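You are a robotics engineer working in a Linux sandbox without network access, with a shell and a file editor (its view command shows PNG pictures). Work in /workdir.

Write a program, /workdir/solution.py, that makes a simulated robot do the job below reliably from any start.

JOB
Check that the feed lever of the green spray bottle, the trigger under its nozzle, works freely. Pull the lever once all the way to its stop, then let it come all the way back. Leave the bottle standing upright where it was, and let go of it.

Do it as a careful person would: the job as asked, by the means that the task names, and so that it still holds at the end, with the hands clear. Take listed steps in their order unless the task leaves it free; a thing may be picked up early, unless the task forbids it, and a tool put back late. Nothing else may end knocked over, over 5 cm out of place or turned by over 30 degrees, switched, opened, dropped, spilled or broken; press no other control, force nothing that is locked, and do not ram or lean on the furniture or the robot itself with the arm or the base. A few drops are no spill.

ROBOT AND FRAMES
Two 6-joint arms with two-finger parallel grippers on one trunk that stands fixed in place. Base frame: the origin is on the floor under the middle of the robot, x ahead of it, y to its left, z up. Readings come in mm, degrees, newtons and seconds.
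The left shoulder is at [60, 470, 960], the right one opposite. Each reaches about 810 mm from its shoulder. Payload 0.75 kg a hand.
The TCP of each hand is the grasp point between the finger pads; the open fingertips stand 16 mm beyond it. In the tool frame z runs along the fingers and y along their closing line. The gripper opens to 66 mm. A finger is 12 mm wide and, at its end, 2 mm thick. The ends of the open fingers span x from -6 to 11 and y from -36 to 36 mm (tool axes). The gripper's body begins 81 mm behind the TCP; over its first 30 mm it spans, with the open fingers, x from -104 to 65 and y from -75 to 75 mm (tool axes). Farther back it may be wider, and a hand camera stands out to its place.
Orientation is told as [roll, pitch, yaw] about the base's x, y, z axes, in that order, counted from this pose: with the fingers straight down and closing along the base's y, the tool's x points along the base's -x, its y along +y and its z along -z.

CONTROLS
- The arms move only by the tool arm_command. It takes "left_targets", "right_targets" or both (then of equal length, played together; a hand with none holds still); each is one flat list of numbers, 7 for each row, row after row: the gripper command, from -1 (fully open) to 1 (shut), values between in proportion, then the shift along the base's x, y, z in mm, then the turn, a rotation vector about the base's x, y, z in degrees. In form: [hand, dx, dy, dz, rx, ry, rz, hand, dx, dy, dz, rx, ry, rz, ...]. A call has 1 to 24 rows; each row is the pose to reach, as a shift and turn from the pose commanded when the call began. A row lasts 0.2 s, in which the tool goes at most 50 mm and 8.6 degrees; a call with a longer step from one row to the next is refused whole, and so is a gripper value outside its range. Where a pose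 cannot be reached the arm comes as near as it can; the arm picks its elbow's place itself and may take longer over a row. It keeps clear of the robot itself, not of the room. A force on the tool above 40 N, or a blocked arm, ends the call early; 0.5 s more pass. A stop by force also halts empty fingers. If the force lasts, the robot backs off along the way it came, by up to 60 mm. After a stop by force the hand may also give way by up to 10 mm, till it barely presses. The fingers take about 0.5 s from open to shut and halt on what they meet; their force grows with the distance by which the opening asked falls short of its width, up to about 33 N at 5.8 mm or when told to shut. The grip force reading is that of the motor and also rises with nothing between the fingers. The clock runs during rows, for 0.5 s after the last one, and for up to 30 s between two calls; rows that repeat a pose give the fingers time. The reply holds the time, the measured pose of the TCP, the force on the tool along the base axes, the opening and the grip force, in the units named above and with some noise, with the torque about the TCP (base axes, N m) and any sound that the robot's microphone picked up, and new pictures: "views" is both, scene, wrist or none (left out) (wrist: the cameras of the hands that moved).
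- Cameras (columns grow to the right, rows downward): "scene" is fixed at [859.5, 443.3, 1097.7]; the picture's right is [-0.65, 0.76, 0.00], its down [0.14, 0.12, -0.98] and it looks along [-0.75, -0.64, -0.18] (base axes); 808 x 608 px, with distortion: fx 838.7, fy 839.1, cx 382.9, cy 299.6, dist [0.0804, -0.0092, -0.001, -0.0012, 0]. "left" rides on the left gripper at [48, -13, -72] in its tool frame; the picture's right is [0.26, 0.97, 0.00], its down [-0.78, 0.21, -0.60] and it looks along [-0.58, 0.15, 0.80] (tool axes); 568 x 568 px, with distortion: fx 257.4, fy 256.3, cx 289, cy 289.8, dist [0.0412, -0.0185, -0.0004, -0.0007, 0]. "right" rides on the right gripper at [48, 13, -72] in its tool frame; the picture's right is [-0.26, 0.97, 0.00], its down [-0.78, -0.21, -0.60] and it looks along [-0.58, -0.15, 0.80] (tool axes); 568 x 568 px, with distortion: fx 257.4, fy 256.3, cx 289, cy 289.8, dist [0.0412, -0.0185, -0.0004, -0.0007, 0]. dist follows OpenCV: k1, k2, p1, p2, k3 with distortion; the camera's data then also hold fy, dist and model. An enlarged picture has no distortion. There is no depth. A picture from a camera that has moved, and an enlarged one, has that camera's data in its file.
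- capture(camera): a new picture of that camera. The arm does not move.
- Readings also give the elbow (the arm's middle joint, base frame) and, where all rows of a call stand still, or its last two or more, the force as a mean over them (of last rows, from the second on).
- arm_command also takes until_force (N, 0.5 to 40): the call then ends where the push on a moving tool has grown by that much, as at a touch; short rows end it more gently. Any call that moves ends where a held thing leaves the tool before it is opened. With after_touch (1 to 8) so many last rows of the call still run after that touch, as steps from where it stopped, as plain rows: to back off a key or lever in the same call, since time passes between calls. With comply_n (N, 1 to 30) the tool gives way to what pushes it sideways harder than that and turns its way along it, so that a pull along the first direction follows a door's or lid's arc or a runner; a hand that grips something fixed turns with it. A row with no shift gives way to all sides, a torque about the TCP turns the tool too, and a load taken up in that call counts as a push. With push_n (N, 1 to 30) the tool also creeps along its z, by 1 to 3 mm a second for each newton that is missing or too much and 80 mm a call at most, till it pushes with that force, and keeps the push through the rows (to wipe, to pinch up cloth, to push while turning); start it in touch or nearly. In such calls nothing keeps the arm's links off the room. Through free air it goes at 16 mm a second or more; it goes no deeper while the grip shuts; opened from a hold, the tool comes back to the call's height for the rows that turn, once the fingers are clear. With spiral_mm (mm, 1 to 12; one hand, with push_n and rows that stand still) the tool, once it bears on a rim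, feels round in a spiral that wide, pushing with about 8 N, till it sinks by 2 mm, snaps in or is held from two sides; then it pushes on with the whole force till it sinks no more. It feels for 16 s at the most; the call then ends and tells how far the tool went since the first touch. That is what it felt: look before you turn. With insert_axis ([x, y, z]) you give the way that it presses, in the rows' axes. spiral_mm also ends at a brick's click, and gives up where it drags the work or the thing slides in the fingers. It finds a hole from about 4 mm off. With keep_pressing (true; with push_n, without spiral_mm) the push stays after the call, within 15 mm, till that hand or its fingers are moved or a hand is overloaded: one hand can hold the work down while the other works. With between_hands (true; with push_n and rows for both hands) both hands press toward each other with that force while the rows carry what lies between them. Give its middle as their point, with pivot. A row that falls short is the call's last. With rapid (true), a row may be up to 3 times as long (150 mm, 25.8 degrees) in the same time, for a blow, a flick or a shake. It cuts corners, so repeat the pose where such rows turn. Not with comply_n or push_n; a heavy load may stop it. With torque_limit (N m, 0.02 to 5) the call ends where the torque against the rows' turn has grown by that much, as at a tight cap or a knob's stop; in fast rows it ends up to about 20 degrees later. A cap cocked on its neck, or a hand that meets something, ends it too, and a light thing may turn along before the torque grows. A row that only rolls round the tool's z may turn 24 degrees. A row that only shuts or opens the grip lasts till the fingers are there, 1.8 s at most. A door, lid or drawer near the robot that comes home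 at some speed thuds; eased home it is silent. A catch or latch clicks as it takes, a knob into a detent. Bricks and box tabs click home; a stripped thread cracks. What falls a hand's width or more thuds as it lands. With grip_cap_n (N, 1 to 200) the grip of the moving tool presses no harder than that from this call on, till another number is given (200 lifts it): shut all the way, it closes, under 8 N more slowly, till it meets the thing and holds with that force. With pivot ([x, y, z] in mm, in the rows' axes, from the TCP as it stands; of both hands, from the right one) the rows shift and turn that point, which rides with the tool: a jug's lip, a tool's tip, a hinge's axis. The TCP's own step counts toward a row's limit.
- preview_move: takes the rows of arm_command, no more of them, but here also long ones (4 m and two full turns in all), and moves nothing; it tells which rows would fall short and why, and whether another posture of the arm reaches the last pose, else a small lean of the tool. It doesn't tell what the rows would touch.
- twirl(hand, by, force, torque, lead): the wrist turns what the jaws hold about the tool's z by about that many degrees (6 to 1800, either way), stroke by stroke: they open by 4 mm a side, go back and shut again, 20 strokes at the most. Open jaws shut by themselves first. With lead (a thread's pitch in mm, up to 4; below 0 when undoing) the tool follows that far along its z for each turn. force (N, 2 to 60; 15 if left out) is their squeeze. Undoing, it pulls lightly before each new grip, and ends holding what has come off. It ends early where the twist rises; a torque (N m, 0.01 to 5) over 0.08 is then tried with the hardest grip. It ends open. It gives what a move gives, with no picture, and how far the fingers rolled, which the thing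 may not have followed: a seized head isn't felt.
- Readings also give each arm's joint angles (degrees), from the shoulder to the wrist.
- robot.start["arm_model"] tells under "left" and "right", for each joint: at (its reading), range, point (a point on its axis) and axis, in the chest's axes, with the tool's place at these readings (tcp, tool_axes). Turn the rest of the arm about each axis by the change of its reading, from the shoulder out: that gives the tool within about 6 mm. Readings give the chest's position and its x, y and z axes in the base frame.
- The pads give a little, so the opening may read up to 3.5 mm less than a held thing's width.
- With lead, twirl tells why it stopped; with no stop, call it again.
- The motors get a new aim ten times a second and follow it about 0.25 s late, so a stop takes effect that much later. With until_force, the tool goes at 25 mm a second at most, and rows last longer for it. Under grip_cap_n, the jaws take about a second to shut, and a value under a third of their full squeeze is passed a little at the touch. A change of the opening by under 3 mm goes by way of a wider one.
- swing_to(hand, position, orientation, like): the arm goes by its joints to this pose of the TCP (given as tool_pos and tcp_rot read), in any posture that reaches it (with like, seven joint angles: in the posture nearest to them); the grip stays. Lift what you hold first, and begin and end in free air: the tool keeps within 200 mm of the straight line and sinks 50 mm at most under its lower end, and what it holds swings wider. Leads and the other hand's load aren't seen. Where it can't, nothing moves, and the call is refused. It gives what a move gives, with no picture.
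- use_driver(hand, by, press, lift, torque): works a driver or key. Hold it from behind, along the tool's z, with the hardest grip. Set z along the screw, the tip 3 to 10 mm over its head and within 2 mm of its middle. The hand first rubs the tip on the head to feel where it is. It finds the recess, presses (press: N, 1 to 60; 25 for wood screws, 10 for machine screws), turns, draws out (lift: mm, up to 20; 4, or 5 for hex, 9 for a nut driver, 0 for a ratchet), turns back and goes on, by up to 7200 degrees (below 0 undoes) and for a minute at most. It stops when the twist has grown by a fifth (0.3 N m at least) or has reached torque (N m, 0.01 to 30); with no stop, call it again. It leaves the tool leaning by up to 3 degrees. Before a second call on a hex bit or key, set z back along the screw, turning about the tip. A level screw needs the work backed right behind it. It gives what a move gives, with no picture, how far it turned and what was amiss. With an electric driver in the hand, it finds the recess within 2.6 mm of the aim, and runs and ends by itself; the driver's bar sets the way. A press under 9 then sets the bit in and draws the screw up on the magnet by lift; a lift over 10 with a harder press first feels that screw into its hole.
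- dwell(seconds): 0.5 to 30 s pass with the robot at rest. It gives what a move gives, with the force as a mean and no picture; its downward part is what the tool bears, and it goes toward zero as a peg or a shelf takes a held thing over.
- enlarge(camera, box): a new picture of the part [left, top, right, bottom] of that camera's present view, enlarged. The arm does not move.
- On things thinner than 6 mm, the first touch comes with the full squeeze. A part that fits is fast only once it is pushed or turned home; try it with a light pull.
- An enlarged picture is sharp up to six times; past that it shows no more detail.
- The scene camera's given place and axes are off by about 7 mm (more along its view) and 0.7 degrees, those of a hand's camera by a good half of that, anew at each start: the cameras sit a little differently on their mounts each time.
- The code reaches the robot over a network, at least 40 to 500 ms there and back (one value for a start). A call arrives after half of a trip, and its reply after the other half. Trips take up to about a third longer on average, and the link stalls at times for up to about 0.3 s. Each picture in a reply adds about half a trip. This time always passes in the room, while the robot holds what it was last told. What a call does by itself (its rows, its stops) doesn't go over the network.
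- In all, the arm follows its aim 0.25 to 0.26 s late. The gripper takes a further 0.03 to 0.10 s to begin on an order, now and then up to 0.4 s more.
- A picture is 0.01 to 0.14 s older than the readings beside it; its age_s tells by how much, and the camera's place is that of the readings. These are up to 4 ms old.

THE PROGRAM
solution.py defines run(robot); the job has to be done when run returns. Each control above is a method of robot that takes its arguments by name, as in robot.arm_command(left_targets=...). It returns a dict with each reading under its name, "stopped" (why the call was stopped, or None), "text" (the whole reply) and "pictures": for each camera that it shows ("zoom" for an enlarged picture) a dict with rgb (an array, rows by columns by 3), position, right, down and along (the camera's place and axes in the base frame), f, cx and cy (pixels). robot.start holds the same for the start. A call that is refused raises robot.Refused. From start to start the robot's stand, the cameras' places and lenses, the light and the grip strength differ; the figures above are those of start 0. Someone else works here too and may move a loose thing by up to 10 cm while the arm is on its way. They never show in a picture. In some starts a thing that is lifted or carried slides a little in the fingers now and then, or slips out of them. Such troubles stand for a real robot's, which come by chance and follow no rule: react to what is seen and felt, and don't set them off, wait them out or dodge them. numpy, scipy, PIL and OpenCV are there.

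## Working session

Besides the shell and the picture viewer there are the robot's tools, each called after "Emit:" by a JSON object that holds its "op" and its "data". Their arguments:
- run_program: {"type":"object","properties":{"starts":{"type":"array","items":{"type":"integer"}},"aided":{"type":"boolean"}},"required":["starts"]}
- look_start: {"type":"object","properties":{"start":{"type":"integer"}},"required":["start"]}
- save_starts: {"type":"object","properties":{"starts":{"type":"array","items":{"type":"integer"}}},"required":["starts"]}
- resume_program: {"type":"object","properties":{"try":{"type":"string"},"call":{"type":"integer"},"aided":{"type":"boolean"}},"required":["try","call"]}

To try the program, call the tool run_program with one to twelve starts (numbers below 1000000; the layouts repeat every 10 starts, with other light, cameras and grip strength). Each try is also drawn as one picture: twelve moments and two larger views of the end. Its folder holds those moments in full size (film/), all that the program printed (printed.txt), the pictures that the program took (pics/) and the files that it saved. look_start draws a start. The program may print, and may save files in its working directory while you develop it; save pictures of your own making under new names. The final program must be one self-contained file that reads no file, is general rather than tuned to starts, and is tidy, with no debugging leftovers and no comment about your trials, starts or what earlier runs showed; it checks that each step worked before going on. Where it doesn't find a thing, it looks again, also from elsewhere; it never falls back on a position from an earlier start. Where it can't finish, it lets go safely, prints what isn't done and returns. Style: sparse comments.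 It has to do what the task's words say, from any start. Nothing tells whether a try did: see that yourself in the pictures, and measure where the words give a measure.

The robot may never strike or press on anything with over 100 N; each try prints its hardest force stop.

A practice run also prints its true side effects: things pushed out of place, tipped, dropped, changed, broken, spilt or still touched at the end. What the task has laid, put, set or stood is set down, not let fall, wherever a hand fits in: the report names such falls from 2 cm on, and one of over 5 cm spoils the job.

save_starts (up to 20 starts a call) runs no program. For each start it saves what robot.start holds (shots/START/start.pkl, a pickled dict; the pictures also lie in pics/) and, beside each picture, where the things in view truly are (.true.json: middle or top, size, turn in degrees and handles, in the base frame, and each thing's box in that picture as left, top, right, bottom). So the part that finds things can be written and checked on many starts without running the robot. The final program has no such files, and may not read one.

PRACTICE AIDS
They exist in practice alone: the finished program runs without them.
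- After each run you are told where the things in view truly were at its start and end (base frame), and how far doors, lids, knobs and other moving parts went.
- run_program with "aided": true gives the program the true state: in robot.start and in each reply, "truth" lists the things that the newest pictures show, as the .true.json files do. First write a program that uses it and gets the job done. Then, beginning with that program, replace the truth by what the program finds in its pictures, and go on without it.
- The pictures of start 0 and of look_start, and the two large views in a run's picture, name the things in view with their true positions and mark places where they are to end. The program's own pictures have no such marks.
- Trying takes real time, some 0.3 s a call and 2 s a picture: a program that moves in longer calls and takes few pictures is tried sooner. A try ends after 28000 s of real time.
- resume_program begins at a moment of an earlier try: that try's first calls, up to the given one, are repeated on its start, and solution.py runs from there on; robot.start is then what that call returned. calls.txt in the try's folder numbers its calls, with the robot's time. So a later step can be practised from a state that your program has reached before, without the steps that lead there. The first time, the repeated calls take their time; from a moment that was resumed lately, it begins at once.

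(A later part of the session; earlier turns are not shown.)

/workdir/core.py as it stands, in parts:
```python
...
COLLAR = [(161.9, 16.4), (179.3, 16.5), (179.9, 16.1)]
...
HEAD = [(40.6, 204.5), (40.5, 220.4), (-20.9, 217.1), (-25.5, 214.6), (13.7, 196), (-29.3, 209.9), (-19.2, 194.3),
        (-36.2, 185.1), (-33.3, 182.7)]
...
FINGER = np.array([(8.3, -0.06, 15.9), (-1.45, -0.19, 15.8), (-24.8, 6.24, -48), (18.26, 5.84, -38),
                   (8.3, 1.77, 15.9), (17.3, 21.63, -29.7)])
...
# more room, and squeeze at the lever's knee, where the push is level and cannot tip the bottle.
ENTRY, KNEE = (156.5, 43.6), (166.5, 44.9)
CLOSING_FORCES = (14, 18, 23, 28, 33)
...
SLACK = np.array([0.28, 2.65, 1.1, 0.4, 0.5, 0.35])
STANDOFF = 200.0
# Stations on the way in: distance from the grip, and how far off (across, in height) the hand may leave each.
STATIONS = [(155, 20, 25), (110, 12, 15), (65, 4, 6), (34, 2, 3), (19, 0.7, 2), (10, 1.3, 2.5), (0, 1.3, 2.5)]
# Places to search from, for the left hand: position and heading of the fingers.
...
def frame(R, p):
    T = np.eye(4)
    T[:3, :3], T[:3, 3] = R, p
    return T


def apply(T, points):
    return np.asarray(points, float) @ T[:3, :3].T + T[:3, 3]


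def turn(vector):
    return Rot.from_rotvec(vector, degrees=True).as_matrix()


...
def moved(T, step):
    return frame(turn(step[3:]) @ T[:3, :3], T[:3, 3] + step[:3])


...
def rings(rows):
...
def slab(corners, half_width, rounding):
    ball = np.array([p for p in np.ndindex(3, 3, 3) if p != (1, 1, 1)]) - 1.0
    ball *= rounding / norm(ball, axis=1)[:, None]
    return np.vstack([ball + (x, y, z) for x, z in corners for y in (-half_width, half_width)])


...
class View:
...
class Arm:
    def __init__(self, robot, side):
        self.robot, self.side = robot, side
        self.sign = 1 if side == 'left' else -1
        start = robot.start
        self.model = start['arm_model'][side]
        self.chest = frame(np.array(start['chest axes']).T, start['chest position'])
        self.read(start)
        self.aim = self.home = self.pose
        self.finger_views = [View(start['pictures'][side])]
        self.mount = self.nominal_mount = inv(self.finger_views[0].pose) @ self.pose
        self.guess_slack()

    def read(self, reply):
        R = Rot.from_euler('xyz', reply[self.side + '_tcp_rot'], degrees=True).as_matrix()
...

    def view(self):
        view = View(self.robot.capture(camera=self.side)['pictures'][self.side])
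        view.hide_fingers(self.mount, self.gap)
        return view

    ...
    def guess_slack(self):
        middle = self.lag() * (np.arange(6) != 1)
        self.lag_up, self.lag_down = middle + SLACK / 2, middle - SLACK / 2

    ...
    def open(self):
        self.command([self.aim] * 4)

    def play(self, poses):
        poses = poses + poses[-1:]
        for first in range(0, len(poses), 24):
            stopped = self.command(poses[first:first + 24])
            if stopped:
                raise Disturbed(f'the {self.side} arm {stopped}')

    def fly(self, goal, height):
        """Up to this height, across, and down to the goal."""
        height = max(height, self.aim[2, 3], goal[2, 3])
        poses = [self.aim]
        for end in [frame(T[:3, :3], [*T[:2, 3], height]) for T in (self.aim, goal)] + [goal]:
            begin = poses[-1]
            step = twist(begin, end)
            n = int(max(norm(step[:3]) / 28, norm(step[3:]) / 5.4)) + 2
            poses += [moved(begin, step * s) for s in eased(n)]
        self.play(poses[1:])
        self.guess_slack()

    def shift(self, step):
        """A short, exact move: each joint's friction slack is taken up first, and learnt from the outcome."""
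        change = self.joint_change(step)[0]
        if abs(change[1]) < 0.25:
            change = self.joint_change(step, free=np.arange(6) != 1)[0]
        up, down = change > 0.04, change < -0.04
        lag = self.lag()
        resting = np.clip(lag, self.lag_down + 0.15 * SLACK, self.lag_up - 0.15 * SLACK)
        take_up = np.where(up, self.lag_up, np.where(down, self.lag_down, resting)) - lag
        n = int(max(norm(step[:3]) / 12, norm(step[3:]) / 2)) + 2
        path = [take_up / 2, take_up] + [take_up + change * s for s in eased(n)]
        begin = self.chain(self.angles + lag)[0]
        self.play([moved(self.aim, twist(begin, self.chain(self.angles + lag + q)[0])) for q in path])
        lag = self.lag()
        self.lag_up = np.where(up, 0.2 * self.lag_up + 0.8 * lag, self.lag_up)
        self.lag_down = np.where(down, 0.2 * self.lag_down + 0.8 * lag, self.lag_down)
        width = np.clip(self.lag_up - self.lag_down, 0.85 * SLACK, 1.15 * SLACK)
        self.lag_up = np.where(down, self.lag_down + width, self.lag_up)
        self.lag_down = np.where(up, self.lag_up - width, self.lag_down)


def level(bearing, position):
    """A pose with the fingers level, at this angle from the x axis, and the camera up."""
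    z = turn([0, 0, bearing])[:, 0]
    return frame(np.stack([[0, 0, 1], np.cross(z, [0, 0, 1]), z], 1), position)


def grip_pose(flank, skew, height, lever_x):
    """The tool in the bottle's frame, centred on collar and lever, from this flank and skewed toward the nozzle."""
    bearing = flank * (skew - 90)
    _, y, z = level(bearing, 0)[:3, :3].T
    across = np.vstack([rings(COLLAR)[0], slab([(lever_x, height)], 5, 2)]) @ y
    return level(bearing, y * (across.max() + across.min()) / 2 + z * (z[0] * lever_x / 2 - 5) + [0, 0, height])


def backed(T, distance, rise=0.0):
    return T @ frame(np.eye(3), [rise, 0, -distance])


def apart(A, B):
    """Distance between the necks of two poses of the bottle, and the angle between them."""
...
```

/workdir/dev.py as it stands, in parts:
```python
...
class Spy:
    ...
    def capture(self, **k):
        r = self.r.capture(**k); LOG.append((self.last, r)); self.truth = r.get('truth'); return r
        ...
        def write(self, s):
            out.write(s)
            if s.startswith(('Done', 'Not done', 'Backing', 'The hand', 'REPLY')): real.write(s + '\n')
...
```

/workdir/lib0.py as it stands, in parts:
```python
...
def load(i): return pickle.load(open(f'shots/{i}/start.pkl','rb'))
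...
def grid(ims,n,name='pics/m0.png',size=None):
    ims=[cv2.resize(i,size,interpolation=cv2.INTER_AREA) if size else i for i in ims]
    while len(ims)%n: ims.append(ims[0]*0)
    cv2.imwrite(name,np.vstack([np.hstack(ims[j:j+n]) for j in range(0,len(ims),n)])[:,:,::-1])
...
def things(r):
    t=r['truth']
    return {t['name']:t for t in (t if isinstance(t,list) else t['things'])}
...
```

```bash
cd /workdir; for i in 0 1 2; do cat runs/008_start$i/trace.txt; done
```

```text
choose left skew 3 room 21.0 [509.4  44.9 934.9]
mount [-2.2 -1.  -1.   0.1 -0.1 -0.2] 0.96
 11.7 q0.84 [  44.     7.3 -188.8   -1.8   -1.5   -2.7] gap 66.0 F 0.1 lever -0.0 [525.   56.4 946.3] h 2.7 c 0.0 | true -0.0 pv [545.0, 50.0, 983.0] yaw 180.0 tilt 0
choose left skew 3 room 22.1 [525.   56.4 946.3]
 16.4 q0.81 [   3.6   -5.8 -154.6   -1.1    0.6    0.4] gap 66.0 F 0.1 lever -0.0 [521.7  56.7 943.3] h 4.2 c 2.7 | true -0.0 pv [545.0, 50.0, 983.0] yaw 180.0 tilt 0
 19.2 q0.91 [   0.     2.  -110.9    1.1    0.     0.3] gap 66.0 F 0.2 lever -0.0 [519.9  56.7 943.3] h 3.2 c 2.7 | true -0.0 pv [545.0, 50.0, 983.0] yaw 180.0 tilt 0
 22.1 q0.95 [ -1.5  -0.2 -65.6   0.7  -0.7  -0.1] gap 66.0 F 0.1 lever -0.0 [518.4  56.2 943.7] h 2.7 c 2.7 | true -0.0 pv [545.0, 50.0, 983.0] yaw 180.0 tilt 0
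 24.7 q0.95 [ -0.9   0.7 -33.7   0.3  -0.3   0.2] gap 66.0 F 0.1 lever 0.0 [517.   55.9 944.1] h 2.3 c 2.0 | true -0.0 pv [545.0, 50.0, 983.0] yaw 180.0 tilt 0
 27.2 q0.96 [ -1.1  -0.3 -19.   -0.2  -0.1   0.3] gap 66.0 F 0.0 lever 0.0 [516.4  55.9 944.1] h 2.5 c 1.5 | true -0.0 pv [545.0, 50.0, 983.0] yaw 180.0 tilt 0
 29.5 q0.94 [ 0.  -0.8 -9.8 -0.4  0.3 -0.1] gap 66.0 F 0.2 lever 0.0 [516.   55.8 944.1] h 2.5 c 1.2 | true -0.0 pv [545.0, 50.0, 983.0] yaw 180.0 tilt 0
 31.8 q0.93 [-0.7  0.2 -0.   0.2 -0.2 -0.3] gap 66.0 F 0.1 lever 0.0 [515.8  55.8 944. ] h 2.4 c 1.2 | true -0.0 pv [545.0, 50.0, 983.0] yaw 180.0 tilt 0
 34.0 q0.92 [ 9.7  0.1  0.5 -0.2 -0.3  0. ] gap 66.0 F 0.1 lever 0.0 [516.1  55.6 944.5] h 2.5 c 1.2 | true -0.0 pv [545.0, 50.0, 983.0] yaw 180.0 tilt 0
 36.3 q0.94 [ 9.4  2.2  0.5 -0.  -0.6 -0.9] gap 57.7 F 10.0 lever 10.5 [518.6  55.6 945.3] h 2.2 c 1.2 | true 11.0 pv [547.0, 50.0, 984.0] yaw 180.0 tilt 1
 38.4 q0.88 [ 9.1  4.7  0.3  0.2 -0.6 -1.7] gap 52.5 F 16.5 lever 19.6 [521.3  55.9 945.7] h 2.0 c 1.2 | true 20.0 pv [549.0, 50.0, 985.0] yaw 179.0 tilt 2
 40.4 q0.87 [ 9.1  4.7  0.3  0.1 -0.7 -1.7] gap 52.5 F 19.5 lever 19.6 [521.6  56.  945.7] h 2.1 c 1.2 | true 20.0 pv [549.0, 50.0, 985.0] yaw 180.0 tilt 2
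 45.6 q0.66 [12.  -2.4  2.8 -3.2 -0.8  2.1] gap 66.1 F 0.1 lever -0.0 [515.6  57.5 944.5] h 5.7 c 1.2 | true -0.0 pv [545.0, 54.0, 983.0] yaw -177.0 tilt 0
 48.1 q0.84 [10.1 -2.3  1.5 -0.1  0.4 -0.2] gap 66.1 F 0.1 lever -0.0 [513.6  58.3 944.1] h 5.9 c 1.2 | true -0.0 pv [543.0, 54.0, 983.0] yaw -177.0 tilt 0
 50.3 q0.93 [ 9.8 -0.1  0.6 -0.3  0.2 -0.1] gap 66.1 F 0.1 lever 0.0 [513.5  58.7 943.7] h 6.0 c 1.2 | true -0.0 pv [543.0, 54.0, 983.0] yaw -177.0 tilt 0
 52.6 q0.91 [-0.1  0.9 -0.8  0.2  0.2 -0.1] gap 66.1 F 0.0 lever 0.0 [513.3  58.5 943.4] h 5.9 c 1.2 | true -0.0 pv [543.0, 54.0, 983.0] yaw -177.0 tilt 0
 54.9 q0.91 [ 2.  -1.  -9.8  0.3 -0.1  0.2] gap 66.1 F 0.0 lever 0.0 [513.8  58.8 943.7] h 5.8 c 1.2 | true -0.0 pv [543.0, 54.0, 983.0] yaw -177.0 tilt 0
 57.4 q0.94 [  1.9  -0.2 -21.7  -0.1   0.1   0.2] gap 66.1 F 0.0 lever 0.0 [514.4  58.9 943.8] h 5.8 c 1.2 | true -0.0 pv [543.0, 54.0, 983.0] yaw -177.0 tilt 0
 60.1 q0.96 [  1.1  -1.6 -49.7  -0.1   0.1  -0.3] gap 66.1 F 0.1 lever -0.0 [515.4  58.7 943.3] h 5.7 c 1.2 | true -0.0 pv [543.0, 54.0, 983.0] yaw -177.0 tilt 0
 63.3 q0.81 [   1.7   -4.5 -110.1   -0.8    0.4    0. ] gap 66.1 F 0.0 lever -0.0 [517.8  59.  943. ] h 6.4 c 1.2 | true -0.0 pv [543.0, 54.0, 983.0] yaw -177.0 tilt 0
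Done: the lever went to its stop and came all the way back; the bottle stands in its place.
choose left skew 3 room 19.9 [507.9  -2.8 951.1]
mount [-1.8  2.2  5.9 -0.   0.1  0.2] 0.95
 10.7 q0.00 [  51.5   23.2 -181.9   -4.7   -4.8    1.6] gap 66.1 F 0.1 lever -0.0 [545.   17.8 967.1] h 6.4 c 0.0 | true -0.0 pv [545.0, 0.0, 983.0] yaw 180.0 tilt 0
choose left skew 3 room 19.1 [545.   17.8 967.1]
 15.9 q0.81 [   5.5   -1.9 -154.4   -0.1    0.9    0.8] gap 66.1 F 0.0 lever -0.0 [545.4  20.2 961.8] h 6.9 c 6.4 | true -0.0 pv [545.0, 0.0, 983.0] yaw 180.0 tilt 0
 18.2 q0.83 [  -1.1   -5.6 -109.8   -0.4   -0.3    0.6] gap 66.1 F 0.1 lever -0.0 [541.6  19.3 960.4] h 7.4 c 6.4 | true -0.0 pv [545.0, 0.0, 983.0] yaw 180.0 tilt 0
 20.6 q0.96 [ -1.9  -1.3 -66.2   1.7  -0.6   1. ] gap 66.1 F 0.1 lever -0.0 [536.9  19.1 958.7] h 5.6 c 6.4 | true -0.0 pv [545.0, 0.0, 983.0] yaw 180.0 tilt 0
 22.7 q0.96 [ -1.9  -1.  -34.1   0.4  -0.1   0.1] gap 66.1 F 0.1 lever -0.0 [533.7  18.3 958.3] h 5.4 c 4.2 | true -0.0 pv [545.0, 0.0, 983.0] yaw 180.0 tilt 0
 24.6 q0.94 [ -0.5  -0.2 -18.5  -0.1  -0.   -0.1] gap 66.1 F 0.0 lever 0.0 [532.   18.  957.9] h 5.6 c 2.5 | true -0.0 pv [545.0, 0.0, 983.0] yaw 180.0 tilt 0
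 26.4 q0.94 [ -0.5   0.1 -10.9  -0.1   0.    0.1] gap 66.1 F 0.1 lever 0.0 [531.1  18.2 957.4] h 5.5 c 1.9 | true -0.0 pv [545.0, 0.0, 983.0] yaw 180.0 tilt 0
 28.1 q0.94 [ 0.  -0.5  0.3 -0.1 -0.   0.1] gap 66.1 F 0.1 lever 0.0 [530.   17.8 957.2] h 5.6 c 1.9 | true -0.0 pv [545.0, 0.0, 983.0] yaw 180.0 tilt 0
 29.9 q0.93 [ 7.5  0.3  0.6 -0.3 -0.5 -0. ] gap 66.1 F 0.1 lever 0.0 [529.8  17.4 957.9] h 5.6 c 1.9 | true -0.0 pv [545.0, 0.0, 983.0] yaw 180.0 tilt 0
 31.6 q0.92 [11.3 -1.6  0.3  0.1 -0.1  1.4] gap 66.1 F 0.1 lever 0.0 [530.   17.7 958.6] h 5.4 c 1.9 | true -0.0 pv [546.0, 0.0, 983.0] yaw 180.0 tilt 0
 33.5 q0.87 [10.9  2.8  0.4  0.3  2.4 -0.1] gap 56.2 F 10.5 lever 13.0 [535.4  19.3 960.4] h 5.0 c 1.9 | true 13.7 pv [551.0, -1.0, 986.0] yaw 180.0 tilt 3
 35.0 q0.94 [10.7  4.5  0.3  0.4  2.7 -0.5] gap 52.7 F 15.3 lever 19.7 [537.4  19.5 961.1] h 5.1 c 1.9 | true 20.0 pv [552.0, -1.0, 987.0] yaw 180.0 tilt 3
 36.5 q0.94 [10.7  4.5  0.3  0.4  2.7 -0.5] gap 52.7 F 19.3 lever 19.7 [537.4  19.6 961.4] h 4.9 c 1.9 | true 20.0 pv [552.0, -1.0, 987.0] yaw 180.0 tilt 3
 40.8 q0.51 [16.2 -2.4  4.9 -5.9  0.1  5.9] gap 65.9 F 0.0 lever -0.3 [530.2  20.9 960.4] h 11.0 c 1.9 | true -0.0 pv [549.0, 7.0, 982.0] yaw -173.0 tilt 5
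 43.2 q0.85 [11.6 -2.5  2.  -2.7  2.8  0.1] gap 65.9 F 0.1 lever -0.0 [530.7  22.4 958. ] h 13.7 c 1.9 | true -0.0 pv [549.0, 8.0, 982.0] yaw -172.0 tilt 5
 45.2 q0.90 [11.2 -2.4  1.5 -2.9  0.1  0.1] gap 65.9 F 0.1 lever 0.0 [531.   22.3 957.5] h 17.0 c 1.9 | true -0.0 pv [549.0, 9.0, 982.0] yaw -169.0 tilt 5
 47.1 q0.94 [10.9 -2.4  1.1 -2.5  0.1 -0.3] gap 65.9 F 0.0 lever 0.0 [529.9  21.2 956.2] h 19.7 c 1.9 | true -0.0 pv [548.0, 9.0, 982.0] yaw -166.0 tilt 5
 49.1 q0.90 [10.9 -2.4  1.  -2.5 -0.4 -0.1] gap 65.9 F 0.1 lever 0.0 [528.3  22.3 955.2] h 22.1 c 1.9 | true -0.0 pv [546.0, 11.0, 982.0] yaw -163.0 tilt 4
 51.0 q0.94 [10.9 -2.3  0.9 -2.5 -0.7 -0.1] gap 65.9 F 0.0 lever 0.0 [527.8  22.8 954.1] h 24.9 c 1.9 | true -0.0 pv [545.0, 13.0, 982.0] yaw -161.0 tilt 4
 52.9 q0.93 [10.9 -2.3  0.7 -2.3 -0.4 -0.2] gap 65.9 F 0.0 lever 0.0 [526.2  22.7 952.6] h 27.3 c 1.9 | true -0.0 pv [542.0, 14.0, 982.0] yaw -158.0 tilt 3
 54.9 q0.93 [11.4 -2.3  0.9 -2.4  0.1  0.3] gap 65.9 F 0.1 lever 0.0 [525.7  23.2 951.6] h 29.9 c 1.9 | true -0.0 pv [542.0, 15.0, 982.0] yaw -156.0 tilt 3
 56.8 q0.91 [11.2 -2.3  0.7 -2.3 -0.5  0.2] gap 65.9 F 0.1 lever 0.0 [525.6  23.3 950.8] h 32.6 c 1.9 | true -0.0 pv [541.0, 17.0, 982.0] yaw -153.0 tilt 3
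 58.7 q0.94 [ 7.7 -2.3  2.  -0.4  0.  -0.8] gap 65.9 F 0.0 lever 0.0 [522.1  24.4 948.4] h 33.0 c 1.9 | true -0.0 pv [537.0, 18.0, 983.0] yaw -153.0 tilt 2
 60.5 q0.93 [ 0.7 -3.3  4.2  0.1 -1.3 -0.8] gap 65.9 F 0.1 lever 0.0 [518.9  27.4 947.9] h 33.1 c 1.9 | true -0.0 pv [533.0, 21.0, 983.0] yaw -153.0 tilt 2
 62.2 q0.93 [-0.7 -3.1  3.7  0.1 -1.8 -0.9] gap 65.9 F 0.0 lever 0.0 [515.3  31.7 947.9] h 33.1 c 1.9 | true -0.0 pv [528.0, 26.0, 983.0] yaw -153.0 tilt 3
Not done, as the bottle has moved: leaving the bottle upright in its place with the hands clear.
choose left skew 3 room 8.3 [565.9  10.7 939.7]
mount [-0.5 -1.9  0.   0.  -0.3 -0. ] 0.94
  9.6 q0.88 [  44.9    0.3 -206.6    0.    -1.7    1.2] gap 66.1 F 0.0 lever -0.0 [567.4   4.2 949.3] h 0.9 c 0.0 | true -0.0 pv [595.0, 0.0, 983.0] yaw 180.0 tilt 0
choose left skew 3 room 8.6 [567.4   4.2 949.3]
 14.1 q0.88 [   4.4   -5.  -156.2   -1.2    0.4    0.4] gap 66.1 F 0.0 lever -0.0 [567.4   4.3 946.7] h 2.3 c 0.9 | true -0.0 pv [595.0, 0.0, 983.0] yaw 180.0 tilt 0
 16.6 q0.95 [   2.     1.3 -109.9    0.7   -0.6    0.1] gap 66.1 F 0.2 lever -0.0 [566.8   4.  945.9] h 1.7 c 0.9 | true -0.0 pv [595.0, 0.0, 983.0] yaw 180.0 tilt 0
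 19.1 q0.97 [ -2.3   2.8 -64.6   0.8  -0.1   0.2] gap 66.1 F 0.1 lever -0.0 [566.1   4.5 945.6] h 0.8 c 0.9 | true -0.0 pv [595.0, 0.0, 983.0] yaw 180.0 tilt 0
 21.4 q0.96 [ -1.3   0.7 -34.1   0.3   0.1   0. ] gap 66.1 F 0.1 lever 0.0 [565.6   4.1 945.4] h 0.6 c 2.2 | true -0.0 pv [595.0, 0.0, 983.0] yaw 180.0 tilt 0
 23.5 q0.96 [ -1.2  -0.6 -20.   -0.2   0.3  -0.2] gap 66.1 F 0.1 lever 0.0 [565.3   4.2 945.3] h 0.5 c 1.4 | true -0.0 pv [595.0, 0.0, 983.0] yaw 180.0 tilt 0
 25.4 q0.93 [-0.8  0.3 -9.9 -0.5  0.1  0.1] gap 66.1 F 0.3 lever 0.0 [565.3   4.5 945.5] h 0.9 c 1.1 | true -0.0 pv [595.0, 0.0, 983.0] yaw 180.0 tilt 0
 27.4 q0.92 [ 1.2  0.1 -0.   0.  -0.5 -0.1] gap 66.1 F 0.1 lever 0.0 [565.1   4.1 945.1] h 0.9 c 1.1 | true -0.0 pv [595.0, 0.0, 983.0] yaw 180.0 tilt 0
 29.3 q0.90 [ 9.8  0.9  0.7 -0.4 -0.1  0.3] gap 66.1 F 0.1 lever 0.0 [564.7   3.8 945.5] h 0.9 c 1.1 | true -0.0 pv [595.0, 0.0, 983.0] yaw -180.0 tilt 0
 31.2 q0.92 [10.7 -0.1  0.8 -0.4 -0.6  1.4] gap 66.1 F 0.0 lever 0.0 [565.6   4.  945.7] h 1.2 c 1.1 | true -0.0 pv [596.0, 0.0, 983.0] yaw -180.0 tilt 0
 33.5 q0.91 [10.1  3.5  0.5  0.1  0.3 -0.6] gap 54.3 F 12.0 lever 15.5 [570.7   5.2 946.1] h 1.0 c 1.1 | true 16.9 pv [600.0, 0.0, 984.0] yaw -180.0 tilt 2
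 35.2 q0.94 [10.   4.3  0.5  0.   0.6 -0.8] gap 53.0 F 13.1 lever 18.6 [572.    5.5 946. ] h 1.3 c 1.1 | true 19.0 pv [601.0, 0.0, 984.0] yaw -180.0 tilt 2
 37.0 q0.94 [10.   4.5  0.5  0.   0.6 -0.8] gap 52.5 F 23.2 lever 19.6 [572.3   5.6 946. ] h 1.2 c 1.1 | true 20.0 pv [602.0, 1.0, 985.0] yaw -180.0 tilt 2
 41.5 q0.00 [11.8 -2.2  1.9 -2.   0.6  1.5] gap 66.1 F 0.0 lever 0.0 [565.7   5.9 946. ] h 3.2 c 1.1 | true -0.0 pv [597.0, 3.0, 983.0] yaw -178.0 tilt 1
 45.4 q0.91 [10.6 -2.3  1.4 -1.3  0.2  0.1] gap 66.2 F 0.0 lever 0.0 [564.2   6.  945.8] h 4.6 c 1.1 | true -0.0 pv [595.0, 3.0, 983.0] yaw -177.0 tilt 1
 47.3 q0.91 [10.1 -2.2  1.1 -1.1 -0.3 -0.5] gap 66.2 F 0.1 lever 0.0 [563.4   6.8 945.4] h 5.6 c 1.1 | true -0.0 pv [593.0, 5.0, 983.0] yaw -175.0 tilt 1
 49.2 q0.91 [10.4 -2.3  1.1 -0.8 -0.  -0. ] gap 66.2 F 0.0 lever 0.0 [562.4   6.3 945.2] h 6.6 c 1.1 | true -0.0 pv [593.0, 5.0, 983.0] yaw -174.0 tilt 1
 51.1 q0.92 [10.2 -2.2  1.1 -0.9 -0.4 -0.2] gap 66.2 F 0.1 lever 0.0 [561.6   7.3 945.1] h 7.6 c 1.1 | true -0.0 pv [592.0, 6.0, 983.0] yaw -174.0 tilt 0
 53.0 q0.90 [10.1 -2.1  0.9 -0.6 -0.4 -0.3] gap 66.1 F 0.1 lever 0.0 [560.9   7.9 944.7] h 8.2 c 1.1 | true -0.0 pv [591.0, 8.0, 983.0] yaw -173.0 tilt 0
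 54.9 q0.92 [10.6 -1.7 -0.5  0.3  0.   0.1] gap 66.1 F 0.1 lever 0.0 [561.    8.1 944.6] h 8.3 c 1.1 | true -0.0 pv [591.0, 8.0, 983.0] yaw -173.0 tilt 0
 56.9 q0.92 [10.5 -1.2  0.2 -0.7  0.2  0.1] gap 66.1 F 0.1 lever 0.0 [560.5   8.2 944.4] h 9.2 c 1.1 | true -0.0 pv [590.0, 9.0, 983.0] yaw -172.0 tilt 0
 58.8 q0.93 [-0.3  1.1  1.  -0.5  0.1 -0.1] gap 66.2 F 0.1 lever 0.0 [560.7   8.8 944.5] h 9.5 c 1.1 | true -0.0 pv [590.0, 9.0, 983.0] yaw -171.0 tilt 0
 60.7 q0.94 [ 2.9  0.3  0.8 -0.2  0.  -0.2] gap 66.2 F 0.0 lever 0.0 [561.    8.7 944.4] h 9.5 c 1.1 | true -0.0 pv [590.0, 9.0, 983.0] yaw -171.0 tilt 0
 62.6 q0.94 [ 2.7 -1.7 -9.9 -0.2  0.3 -0. ] gap 66.2 F 0.0 lever 0.0 [561.    8.7 944.5] h 9.5 c 1.1 | true -0.0 pv [590.0, 9.0, 983.0] yaw -171.0 tilt 0
 64.6 q0.95 [ -0.8   0.5 -10.6   0.    0.5   0.2] gap 66.2 F 0.1 lever 0.0 [561.    8.6 944.1] h 9.5 c 1.1 | true -0.0 pv [590.0, 9.0, 983.0] yaw -171.0 tilt 0
 66.5 q0.93 [  0.8  -0.6 -20.8   0.   -0.2   0. ] gap 66.2 F 0.1 lever 0.0 [561.2   8.7 944.6] h 9.4 c 1.1 | true -0.0 pv [590.0, 9.0, 983.0] yaw -171.0 tilt 0
 68.8 q0.93 [  1.3  -4.2 -49.9   0.2  -0.1  -0.3] gap 66.2 F 0.0 lever -0.0 [561.8   8.7 944.7] h 9.3 c 1.1 | true -0.0 pv [590.0, 9.0, 983.0] yaw -171.0 tilt 0
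 71.7 q0.96 [   2.9   -7.7 -109.6    0.2    0.     0.1] gap 66.2 F 0.1 lever -0.0 [562.7   8.9 945.4] h 9.2 c 1.1 | true -0.0 pv [590.0, 9.0, 983.0] yaw -171.0 tilt 0
Done: the lever went to its stop and came all the way back; the bottle stands in its place.
```

View /workdir/runs/008_start1/film.png

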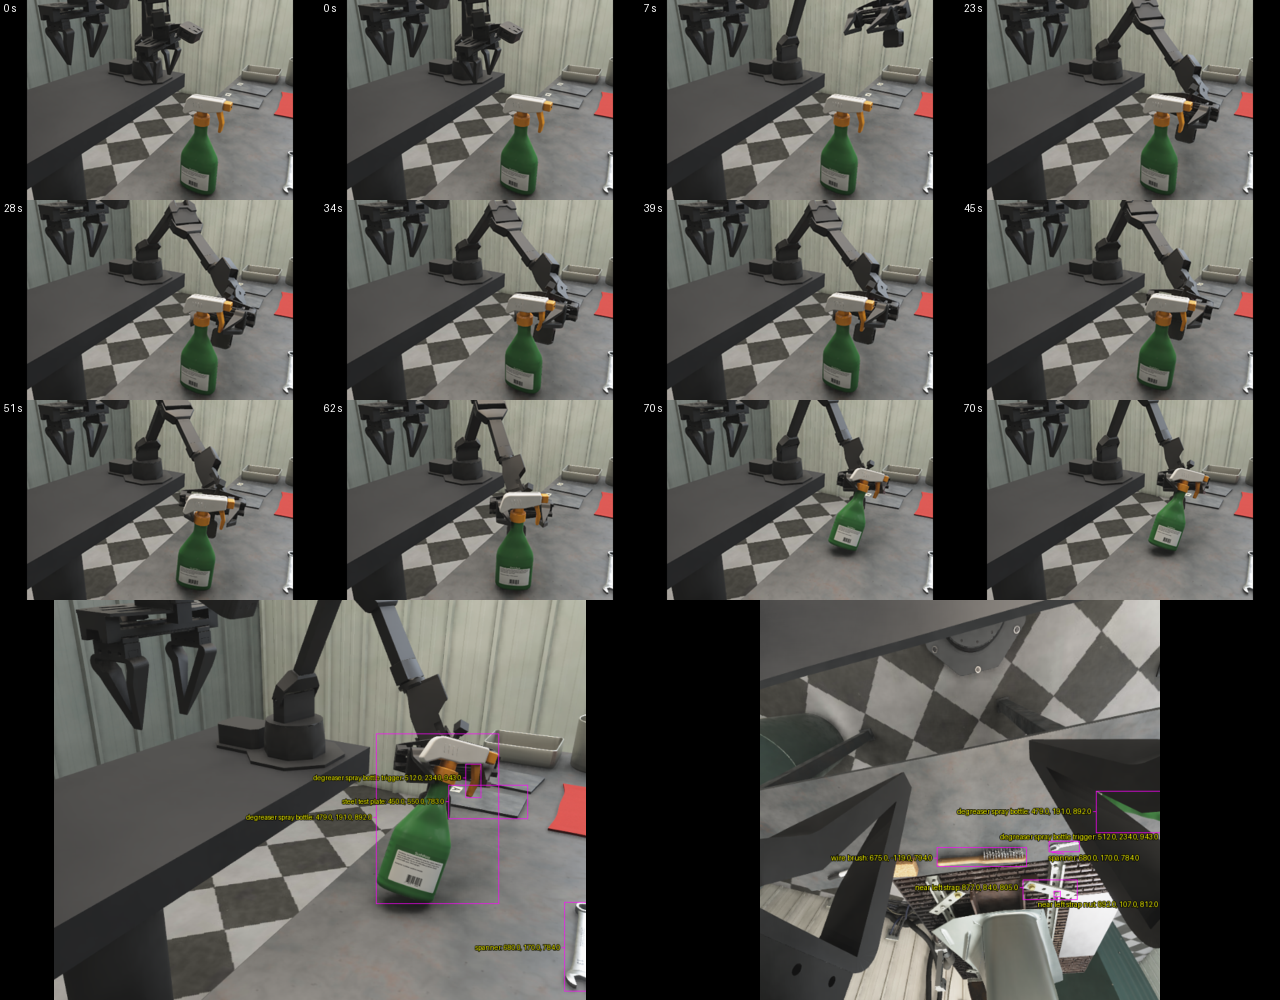

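```bash
cd /workdir && python3 -c "
from lib0 import *
L=pickle.load(open('runs/008_start1/log.pkl','rb'))
L=[(a,r) for a,r in L if 'left' in r['pictures']]
print([a['time_s'] for a,r in L])
sel=[r for a,r in L if a['time_s'] in (28.1,31.6,36.5,40.8,47.1,62.2)]
grid([np.array(r['pictures']['left']['rgb'])[60:480,100:560] for r in sel],3)
for a,r in L[8:]: print(a['time_s'],a['left_tool_pos'],a['left_force'],things(r).get('degreaser spray bottle'))
" | cut -c1-330
```

```text
[10.7, 10.7, 15.9, 18.2, 20.6, 22.7, 24.6, 26.4, 28.1, 29.9, 31.6, 33.5, 35.0, 36.5, 40.8, 43.2, 45.2, 47.1, 49.1, 51.0, 52.9, 54.9, 56.8, 58.7, 60.5, 62.2]
28.1 [544.2, 23.2, 950.6] [-17.8, 11.7, 4.3] {'name': 'degreaser spray bottle', 'centre': [518.0, 0.0, 892.0], 'size': [99.0, 52.0, 225.0], 'yaw': 180.0, 'tilt': 0, 'foot_top_z': [780.0, 1005.0]}
29.9 [543.6, 22.9, 958.7] [10.4, -6.3, -9.9] {'name': 'degreaser spray bottle', 'centre': [518.0, 0.0, 892.0], 'size': [99.0, 52.0, 225.0], 'yaw': 180.0, 'tilt': 0, 'foot_top_z': [780.0, 1005.0]}
31.6 [545.9, 24.0, 963.0] [-5.7, 3.4, -6.5] {'name': 'degreaser spray bottle', 'centre': [519.0, 0.0, 893.0], 'size': [99.0, 52.0, 225.0], 'yaw': 180.0, 'tilt': 0, 'foot_top_z': [780.0, 1005.0]}
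33.5 [546.9, 24.5, 965.2] [-0.8, 1.0, -0.7] {'name': 'degreaser spray bottle', 'centre': [526.0, 3.0, 895.0], 'size': [99.0, 52.0, 225.0], 'yaw': 180.0, 'tilt': 3, 'foot_top_z': [781.0, 1009.0]}
35.0 [547.2, 24.6, 965.9] [-0.4, 0.9, -6.2] {'name': 'degreaser spray bottle', 'centre': [528.0, 4.0, 896.0], 'size': [99.0, 52.0, 225.0], 'yaw': 180.0, 'tilt': 3, 'foot_top_z': [781.0, 1011.0]}
36.5 [547.2, 24.6, 966.2] [-0.9, -0.3, -6.9] {'name': 'degreaser spray bottle', 'centre': [528.0, 4.0, 896.0], 'size': [99.0, 52.0, 225.0], 'yaw': 180.0, 'tilt': 3, 'foot_top_z': [782.0, 1011.0]}
40.8 [548.2, 25.0, 968.5] [4.5, -1.6, -6.1] {'name': 'degreaser spray bottle', 'centre': [516.0, 7.0, 894.0], 'size': [99.0, 52.0, 225.0], 'yaw': -173.0, 'tilt': 5, 'foot_top_z': [777.0, 1011.0]}
43.2 [547.3, 29.4, 961.5] [19.0, -8.6, -12.3] {'name': 'degreaser spray bottle', 'centre': [515.0, 6.0, 894.0], 'size': [99.0, 52.0, 225.0], 'yaw': -172.0, 'tilt': 5, 'foot_top_z': [777.0, 1010.0]}
45.2 [546.9, 30.6, 960.6] [18.3, -10.7, -11.4] {'name': 'degreaser spray bottle', 'centre': [516.0, 6.0, 894.0], 'size': [99.0, 52.0, 225.0], 'yaw': -169.0, 'tilt': 5, 'foot_top_z': [777.0, 1011.0]}
47.1 [545.2, 30.5, 959.1] [18.3, -10.0, -11.1] {'name': 'degreaser spray bottle', 'centre': [515.0, 5.0, 894.0], 'size': [99.0, 52.0, 225.0], 'yaw': -166.0, 'tilt': 5, 'foot_top_z': [777.0, 1010.0]}
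49.1 [543.1, 32.3, 958.1] [17.6, -9.8, -11.4] {'name': 'degreaser spray bottle', 'centre': [514.0, 5.0, 894.0], 'size': [99.0, 52.0, 225.0], 'yaw': -163.0, 'tilt': 4, 'foot_top_z': [777.0, 1010.0]}
51.0 [542.0, 33.6, 957.0] [16.9, -10.6, -12.7] {'name': 'degreaser spray bottle', 'centre': [514.0, 5.0, 894.0], 'size': [99.0, 52.0, 225.0], 'yaw': -161.0, 'tilt': 4, 'foot_top_z': [778.0, 1009.0]}
52.9 [539.9, 34.3, 955.7] [17.5, -10.0, -13.2] {'name': 'degreaser spray bottle', 'centre': [513.0, 4.0, 893.0], 'size': [99.0, 52.0, 225.0], 'yaw': -158.0, 'tilt': 3, 'foot_top_z': [778.0, 1009.0]}
54.9 [539.0, 35.3, 955.1] [15.6, -9.3, -13.5] {'name': 'degreaser spray bottle', 'centre': [513.0, 4.0, 893.0], 'size': [99.0, 52.0, 225.0], 'yaw': -156.0, 'tilt': 3, 'foot_top_z': [778.0, 1009.0]}
56.8 [538.1, 36.1, 954.1] [15.8, -10.3, -13.4] {'name': 'degreaser spray bottle', 'centre': [513.0, 4.0, 893.0], 'size': [99.0, 52.0, 225.0], 'yaw': -153.0, 'tilt': 3, 'foot_top_z': [778.0, 1009.0]}
58.7 [534.9, 36.0, 948.4] [2.2, -2.3, 5.9] {'name': 'degreaser spray bottle', 'centre': [511.0, 5.0, 893.0], 'size': [99.0, 52.0, 225.0], 'yaw': -153.0, 'tilt': 2, 'foot_top_z': [779.0, 1008.0]}
60.5 [533.2, 37.2, 941.1] [3.4, -2.9, 6.4] {'name': 'degreaser spray bottle', 'centre': [508.0, 6.0, 893.0], 'size': [99.0, 52.0, 225.0], 'yaw': -153.0, 'tilt': 2, 'foot_top_z': [779.0, 1007.0]}
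62.2 [529.2, 41.6, 939.9] [5.3, -5.2, 3.4] {'name': 'degreaser spray bottle', 'centre': [505.0, 9.0, 893.0], 'size': [99.0, 52.0, 225.0], 'yaw': -153.0, 'tilt': 3, 'foot_top_z': [779.0, 1008.0]}
```

View /workdir/pics/m0.png

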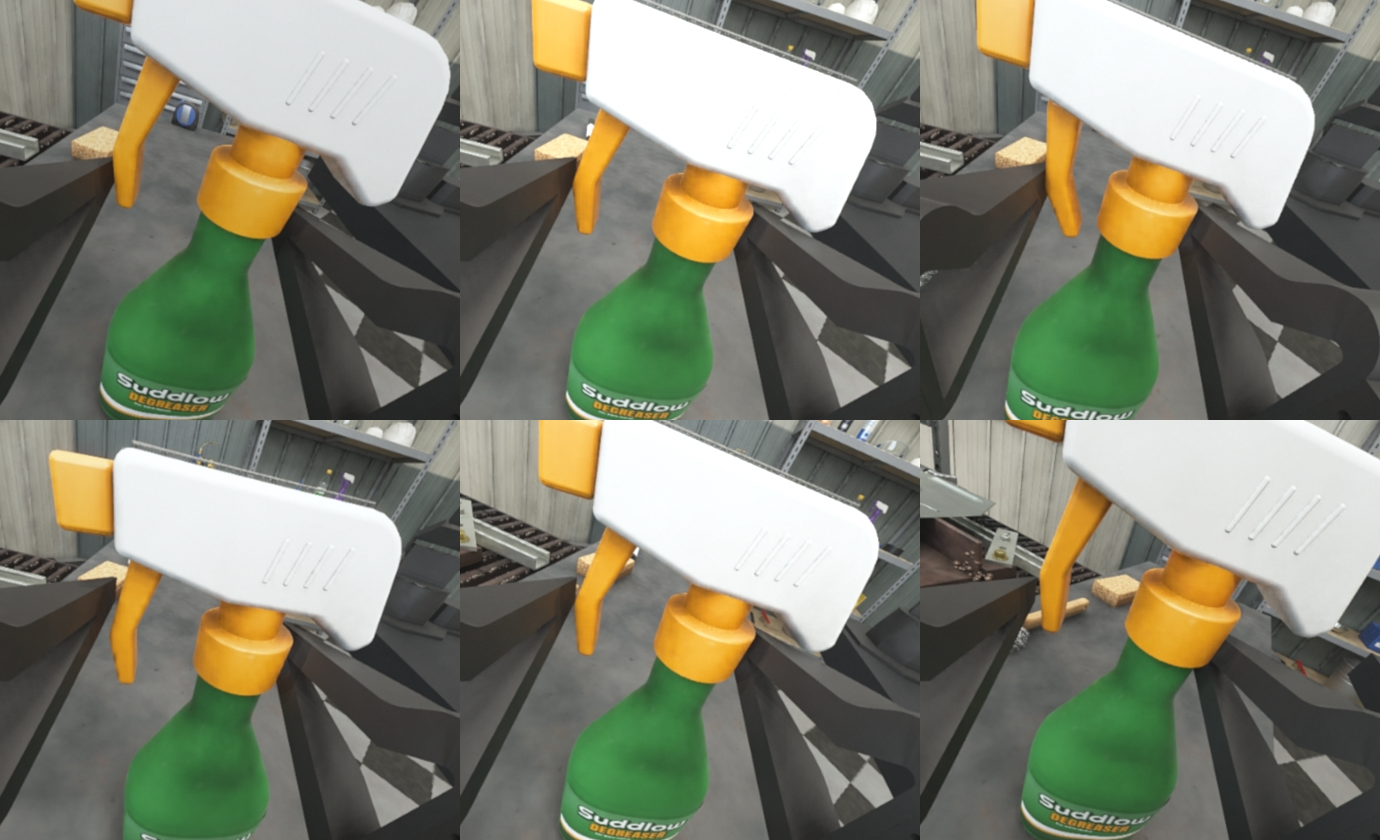

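```bash
cd /workdir && tail -22 runs/008_start1/calls.txt | tr '\n' ';' && cat > solution.py <<'EOF'
import cv2, numpy as np
def run(robot):
    r=robot.capture(camera='scene'); 
    print(r['truth'])
    for cam,box in (('scene',[440,270,620,420]),('left',[200,130,480,410])):
        z=robot.enlarge(camera=cam,box=box)['pictures']['zoom']['rgb']
        cv2.imwrite(f'z_{cam}.png',np.array(z)[:,:,::-1])
EOF
```

```text
37 45.2 s capture;38 47.1 s arm_command;39 47.2 s capture;40 49.1 s arm_command;41 49.1 s capture;42 51.0 s arm_command;43 51.0 s capture;44 52.9 s arm_command;45 53.0 s capture;46 54.9 s arm_command;47 54.9 s capture;48 56.8 s arm_command;49 56.8 s capture;50 58.7 s arm_command;51 58.8 s capture;52 60.5 s arm_command;53 60.5 s capture;54 62.2 s arm_command;55 62.2 s capture;56 63.7 s arm_command;57 65.7 s arm_command;58 70.1 s arm_command;
```

Emit:
{"op": "resume_program", "data": {"try": "008_start1", "call": 55, "aided": true}}

```text
start 1: the program ran to its end; ended at 62 s after 3 calls; force stops 0; side effects: degreaser is still touched; picture: runs/009_start1/film.png
truly, at the start (base frame, mm): degreaser spray bottle trigger middle [549.0, 0.0, 960.0], turned to -0.0 degrees (shut 0.0, open 20.0); degreaser spray bottle middle [518.0, 0.0, 892.0], turned 180.0 degrees; spanner middle [680.0, 170.0, 784.0], turned -84.0 degrees; wire brush middle [675.0, -119.0, 794.0], turned 83.0 degrees
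truly, at the end (base frame, mm): degreaser spray bottle trigger middle [537.0, 22.0, 960.0], turned to -0.0 degrees (shut 0.0, open 20.0); degreaser spray bottle middle [509.0, 6.0, 893.0], turned -154.0 degrees; wire brush middle [675.0, -119.0, 794.0], turned 83.0 degrees; spanner middle [680.0, 170.0, 784.0], turned -84.0 degrees; near left strap middle [877.0, 84.0, 805.0], turned to 0.0 degrees (shut 0.0, open 50.0); near left strap nut middle [892.0, 107.0, 812.0], turned -90.0 degrees; sanding block middle [670.0, -380.0, 795.0], turned -98.0 degrees
truly, parts that move: degreaser spray bottle trigger turns from 0 (shut) to 20 (open) degrees: -0 at the start, -0 to 20 on the way, -0 at the end; near left strap turns from 0 (shut) to 50 (open) degrees: 0 at the start, 0 to 0 on the way, 0 at the end
[{'name': 'degreaser spray bottle trigger', 'centre': [537.0, 22.0, 960.0], 'handles': [[543.0, 25.0, 955.0]], 'moves': 'turns', 'axis': [-0.44, 0.9, -0.03], 'pivot': [533.0, 21.0, 983.0], 'now': -0.0, 'shut_open': [0.0, 20.0]}, {'name': 'degreaser spray bottle', 'centre': [509.0, 6.0, 893.0], 'size': [99.0, 52.0, 225.0], 'yaw': -154.0, 'tilt': 2, 'foot_top_z': [779.0, 1007.0]}, {'name': 'wire brush', 'centre': [675.0, -119.0, 794.0], 'size': [266.0, 30.0, 40.0], 'yaw': 83.0, 'tilt': 83, 'foot_top_z': [777.0, 812.0], 'handles': [[678.0, -196.0, 796.0]]}, {'name': 'spanner', 'centre': [680.0, 170.0, 784.0], 'size': [174.0, 30.0, 9.0], 'yaw': -84.0, 'tilt': 1, 'foot_top_z': [778.0, 789.0], 'handles': [[680.0, 169.0, 784.0]]}, {'name': 'near left strap', 'centre': [877.0, 84.0, 805.0], 'handles': [[922.0, 153.0, 804.0]], 'moves': 'turns', 'axis': [0.0, 0.0, -1.0], 'pivot': [892.0, 107.0, 801.0], 'now': 0.0, 'shut_open': [0.0, 50.0]}, {'name': 'sanding block', 'centre':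 [670.0, -380.0, 795.0], 'size': [110.0, 62.0, 30.0], 'yaw': -98.0, 'tilt': 0, 'foot_top_z': [780.0, 810.0]}]
```

```bash
cd /workdir && python3 -c "
from lib0 import *
ims=[cv2.imread(f'runs/009_start1/z_{c}.png')[:,:,::-1] for c in ('scene','left')]
print([i.shape for i in ims])
ims=[(255*(i/255.)**0.6).astype(np.uint8) for i in ims]
ims=[cv2.resize(i,(int(i.shape[1]*700/i.shape[0]),700)) for i in ims]
cv2.imwrite('pics/m0.png',np.hstack(ims)[:,:,::-1])
"
```

```text
[(609, 808, 3), (568, 568, 3)]
```

View /workdir/pics/m0.png

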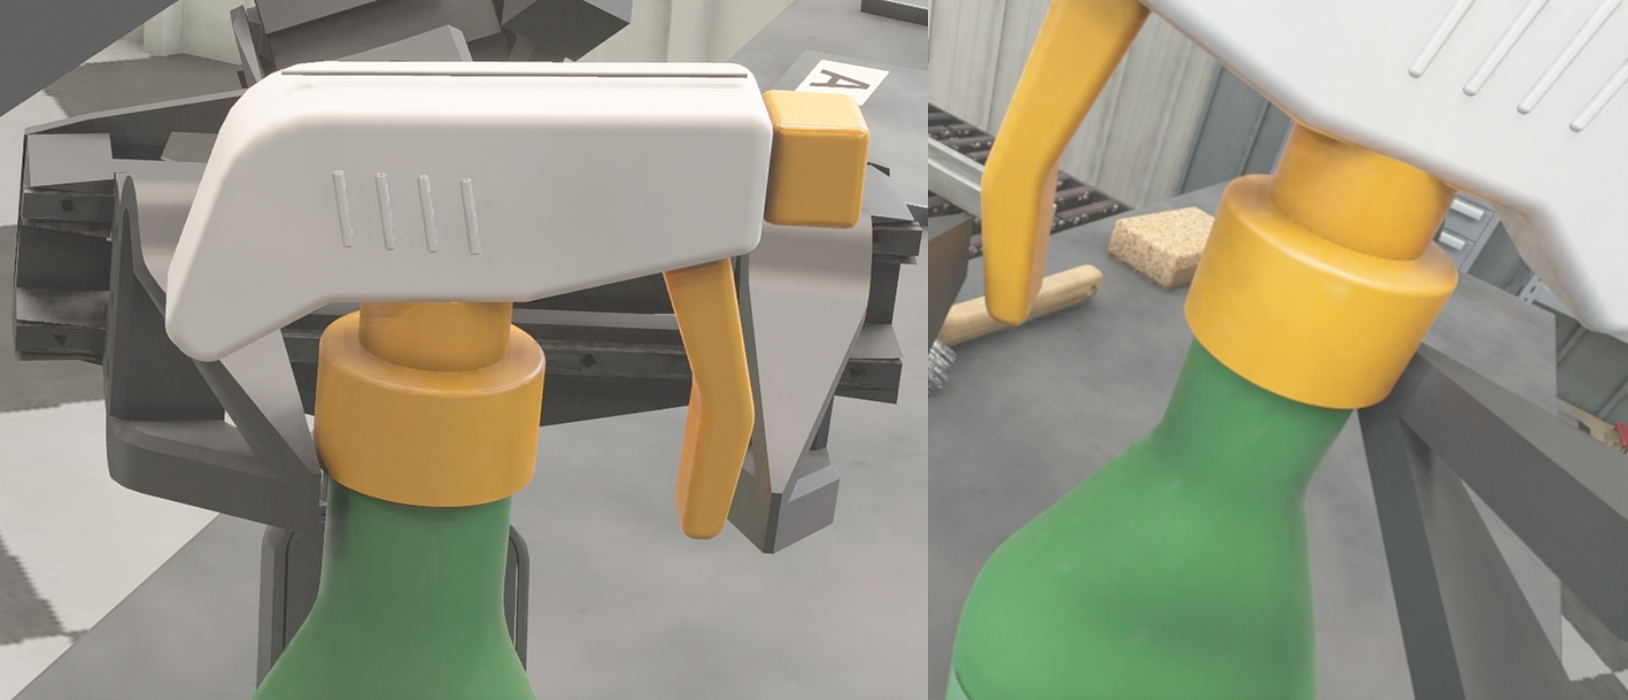

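```bash
cd /workdir && cat > t5.py <<'EOF'
from core import *
from scipy.spatial import ConvexHull
np.set_printoptions(precision=1,suppress=True,linewidth=150)
tail=ConvexHull(slab(HEAD[5:],8.8,3.5)).equations
def clearance(T):
    s=np.linspace(0,1,60)[:,None]
    best=99
    for side in (-1,1):
        F=(FINGER+[0,33,0])*[1,side,1]
        a=F[0]*(1-s)+F[3]*s*(45.6/53.9)+F[0]*s*(1-45.6/53.9); b=F[4]*(1-s)+F[5]*s
        P=np.vstack([a*(1-t)+b*t for t in np.linspace(0,1,12)])
        P=apply(T,P)
        best=min(best,(P@tail[:,:3].T+tail[:,3]).max(1).min())
    return best
for skew in (-10,-5,0,3,6,12,20,30):
    print(skew,[[round(clearance(backed(grip_pose(1,skew,h,44.9),d)),1) for h in (164.5,166.5,168.5)] for d in (0,3,5)])
EOF
python3 t5.py | sed 's/np.float64//g'
```

```text
-10 [[(8.4), (6.9), (5.4)], [(9.5), (8.0), (6.6)], [(10.3), (8.8), (7.3)]]
-5 [[(6.2), (4.8), (3.4)], [(7.4), (5.9), (4.5)], [(8.1), (6.7), (5.3)]]
0 [[(4.0), (2.4), (1.0)], [(5.0), (3.6), (2.2)], [(5.7), (4.3), (2.9)]]
3 [[(2.9), (1.1), (-0.3)], [(3.9), (2.2), (0.9)], [(4.5), (3.0), (1.6)]]
6 [[(1.8), (0.0), (-1.6)], [(2.8), (1.0), (-0.5)], [(3.4), (1.6), (0.2)]]
12 [[(0.3), (-1.5), (-3.3)], [(0.9), (-0.9), (-2.7)], [(1.2), (-0.6), (-2.3)]]
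20 [[(-0.6), (-2.4), (-4.3)], [(-0.2), (-2.0), (-3.7)], [(0.2), (-1.7), (-3.5)]]
30 [[(-1.7), (-3.6), (-5.2)], [(-1.3), (-3.1), (-4.9)], [(-1.0), (-2.8), (-4.6)]]
```

```bash
cd /workdir && python3 - <<'EOF'
s=open('core.py').read()
s=s.replace("ENTRY, KNEE = (156.5, 43.6), (166.5, 44.9)","ENTRY, KNEE = (157.0, 43.6), (166.0, 44.9)")
s=s.replace("STATIONS = [(155, 20, 25), (110, 12, 15), (65, 4, 6), (34, 2, 3), (19, 0.7, 2), (10, 1.3, 2.5), (0, 1.3, 2.5)]",
"WAY_IN = [(155, 20, 25), (110, 12, 15), (65, 4, 6), (32, 2, 3), (17, 0.8, 2), (8, 1.3, 2.5), (0, 1.3, 2.5)]\nWAY_OUT = [(0, 1.2, 3), (8, 1.6, 3.5), (20, 4, 6), (50, 10, 12)]")
s=s.replace("# Stations on the way in: distance from the grip, and how far off (across, in height) the hand may leave each.",
"# Stations: distance from the grip, and how far off (across the jaws, otherwise) the hand may leave each.")
s=s.replace('''        self.guess_slack()

    def read(self''','''        self.yaw_error = 0.0
        self.guess_slack()

    def read(self''')
s=s.replace('''    def view(self):
        view = View(self.robot.capture(camera=self.side)''','''    def tool(self):
        return moved(self.pose, np.array([0, 0, 0, 0, 0, -self.yaw_error]))

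    def view(self):
        view = View(self.robot.capture(camera=self.side)''')
s=s.replace('''        self.play(poses[1:])
        self.guess_slack()
''','''        self.yaw_error = 0.0
        self.play(poses[1:])
        self.guess_slack()
''')
s=s.replace("def shift(self, step):","def shift(self, step, reserve=0.15):")
s=s.replace("self.lag_down + 0.15 * SLACK, self.lag_up - 0.15 * SLACK)","self.lag_down + reserve * SLACK, self.lag_up - reserve * SLACK)")
s=s.replace('''        self.lag_down = np.where(up, self.lag_up - width, self.lag_down)
''','''        self.lag_down = np.where(up, self.lag_up - width, self.lag_down)

    def rest(self):
        """Aim at the middle of each joint's slack, so that the hand does not creep."""
        self.shift(np.zeros(6), reserve=0.45)
''')
a=s.index('def grip_pose'); b=s.index('def backed')
s=s[:a]+'''def grip_pose(flank, skew, height, lever_x):
    """The tool in the bottle's frame, centred on collar and lever, from this flank and skewed toward the nozzle.

    The more it is skewed, the more it rolls, to keep the rear finger under the tail of the spray head."""
    R = turn([0, -np.clip((skew - 4) / 4, 0, 5), 0]) @ level(flank * (skew - 90), 0)[:3, :3]
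    held = np.vstack([rings(COLLAR)[0], slab([(lever_x, height + 8)], 5, 2)])
    across = held @ R[:, 1]
    depth = max((held[across.argmin()] @ R[:, 2]), (held[across.argmax()] @ R[:, 2]))
    front = np.array([lever_x, 0, height]) @ R[:, 0]
    return frame(R, R @ [front, (across.max() + across.min()) / 2, np.array([max(0, R[0, 2]) * lever_x, 0, 0])[0] * 0 + depth])


'''+s[b:]
open('core.py','w').write(s)
EOF
echo
```

```text
(no output)
```

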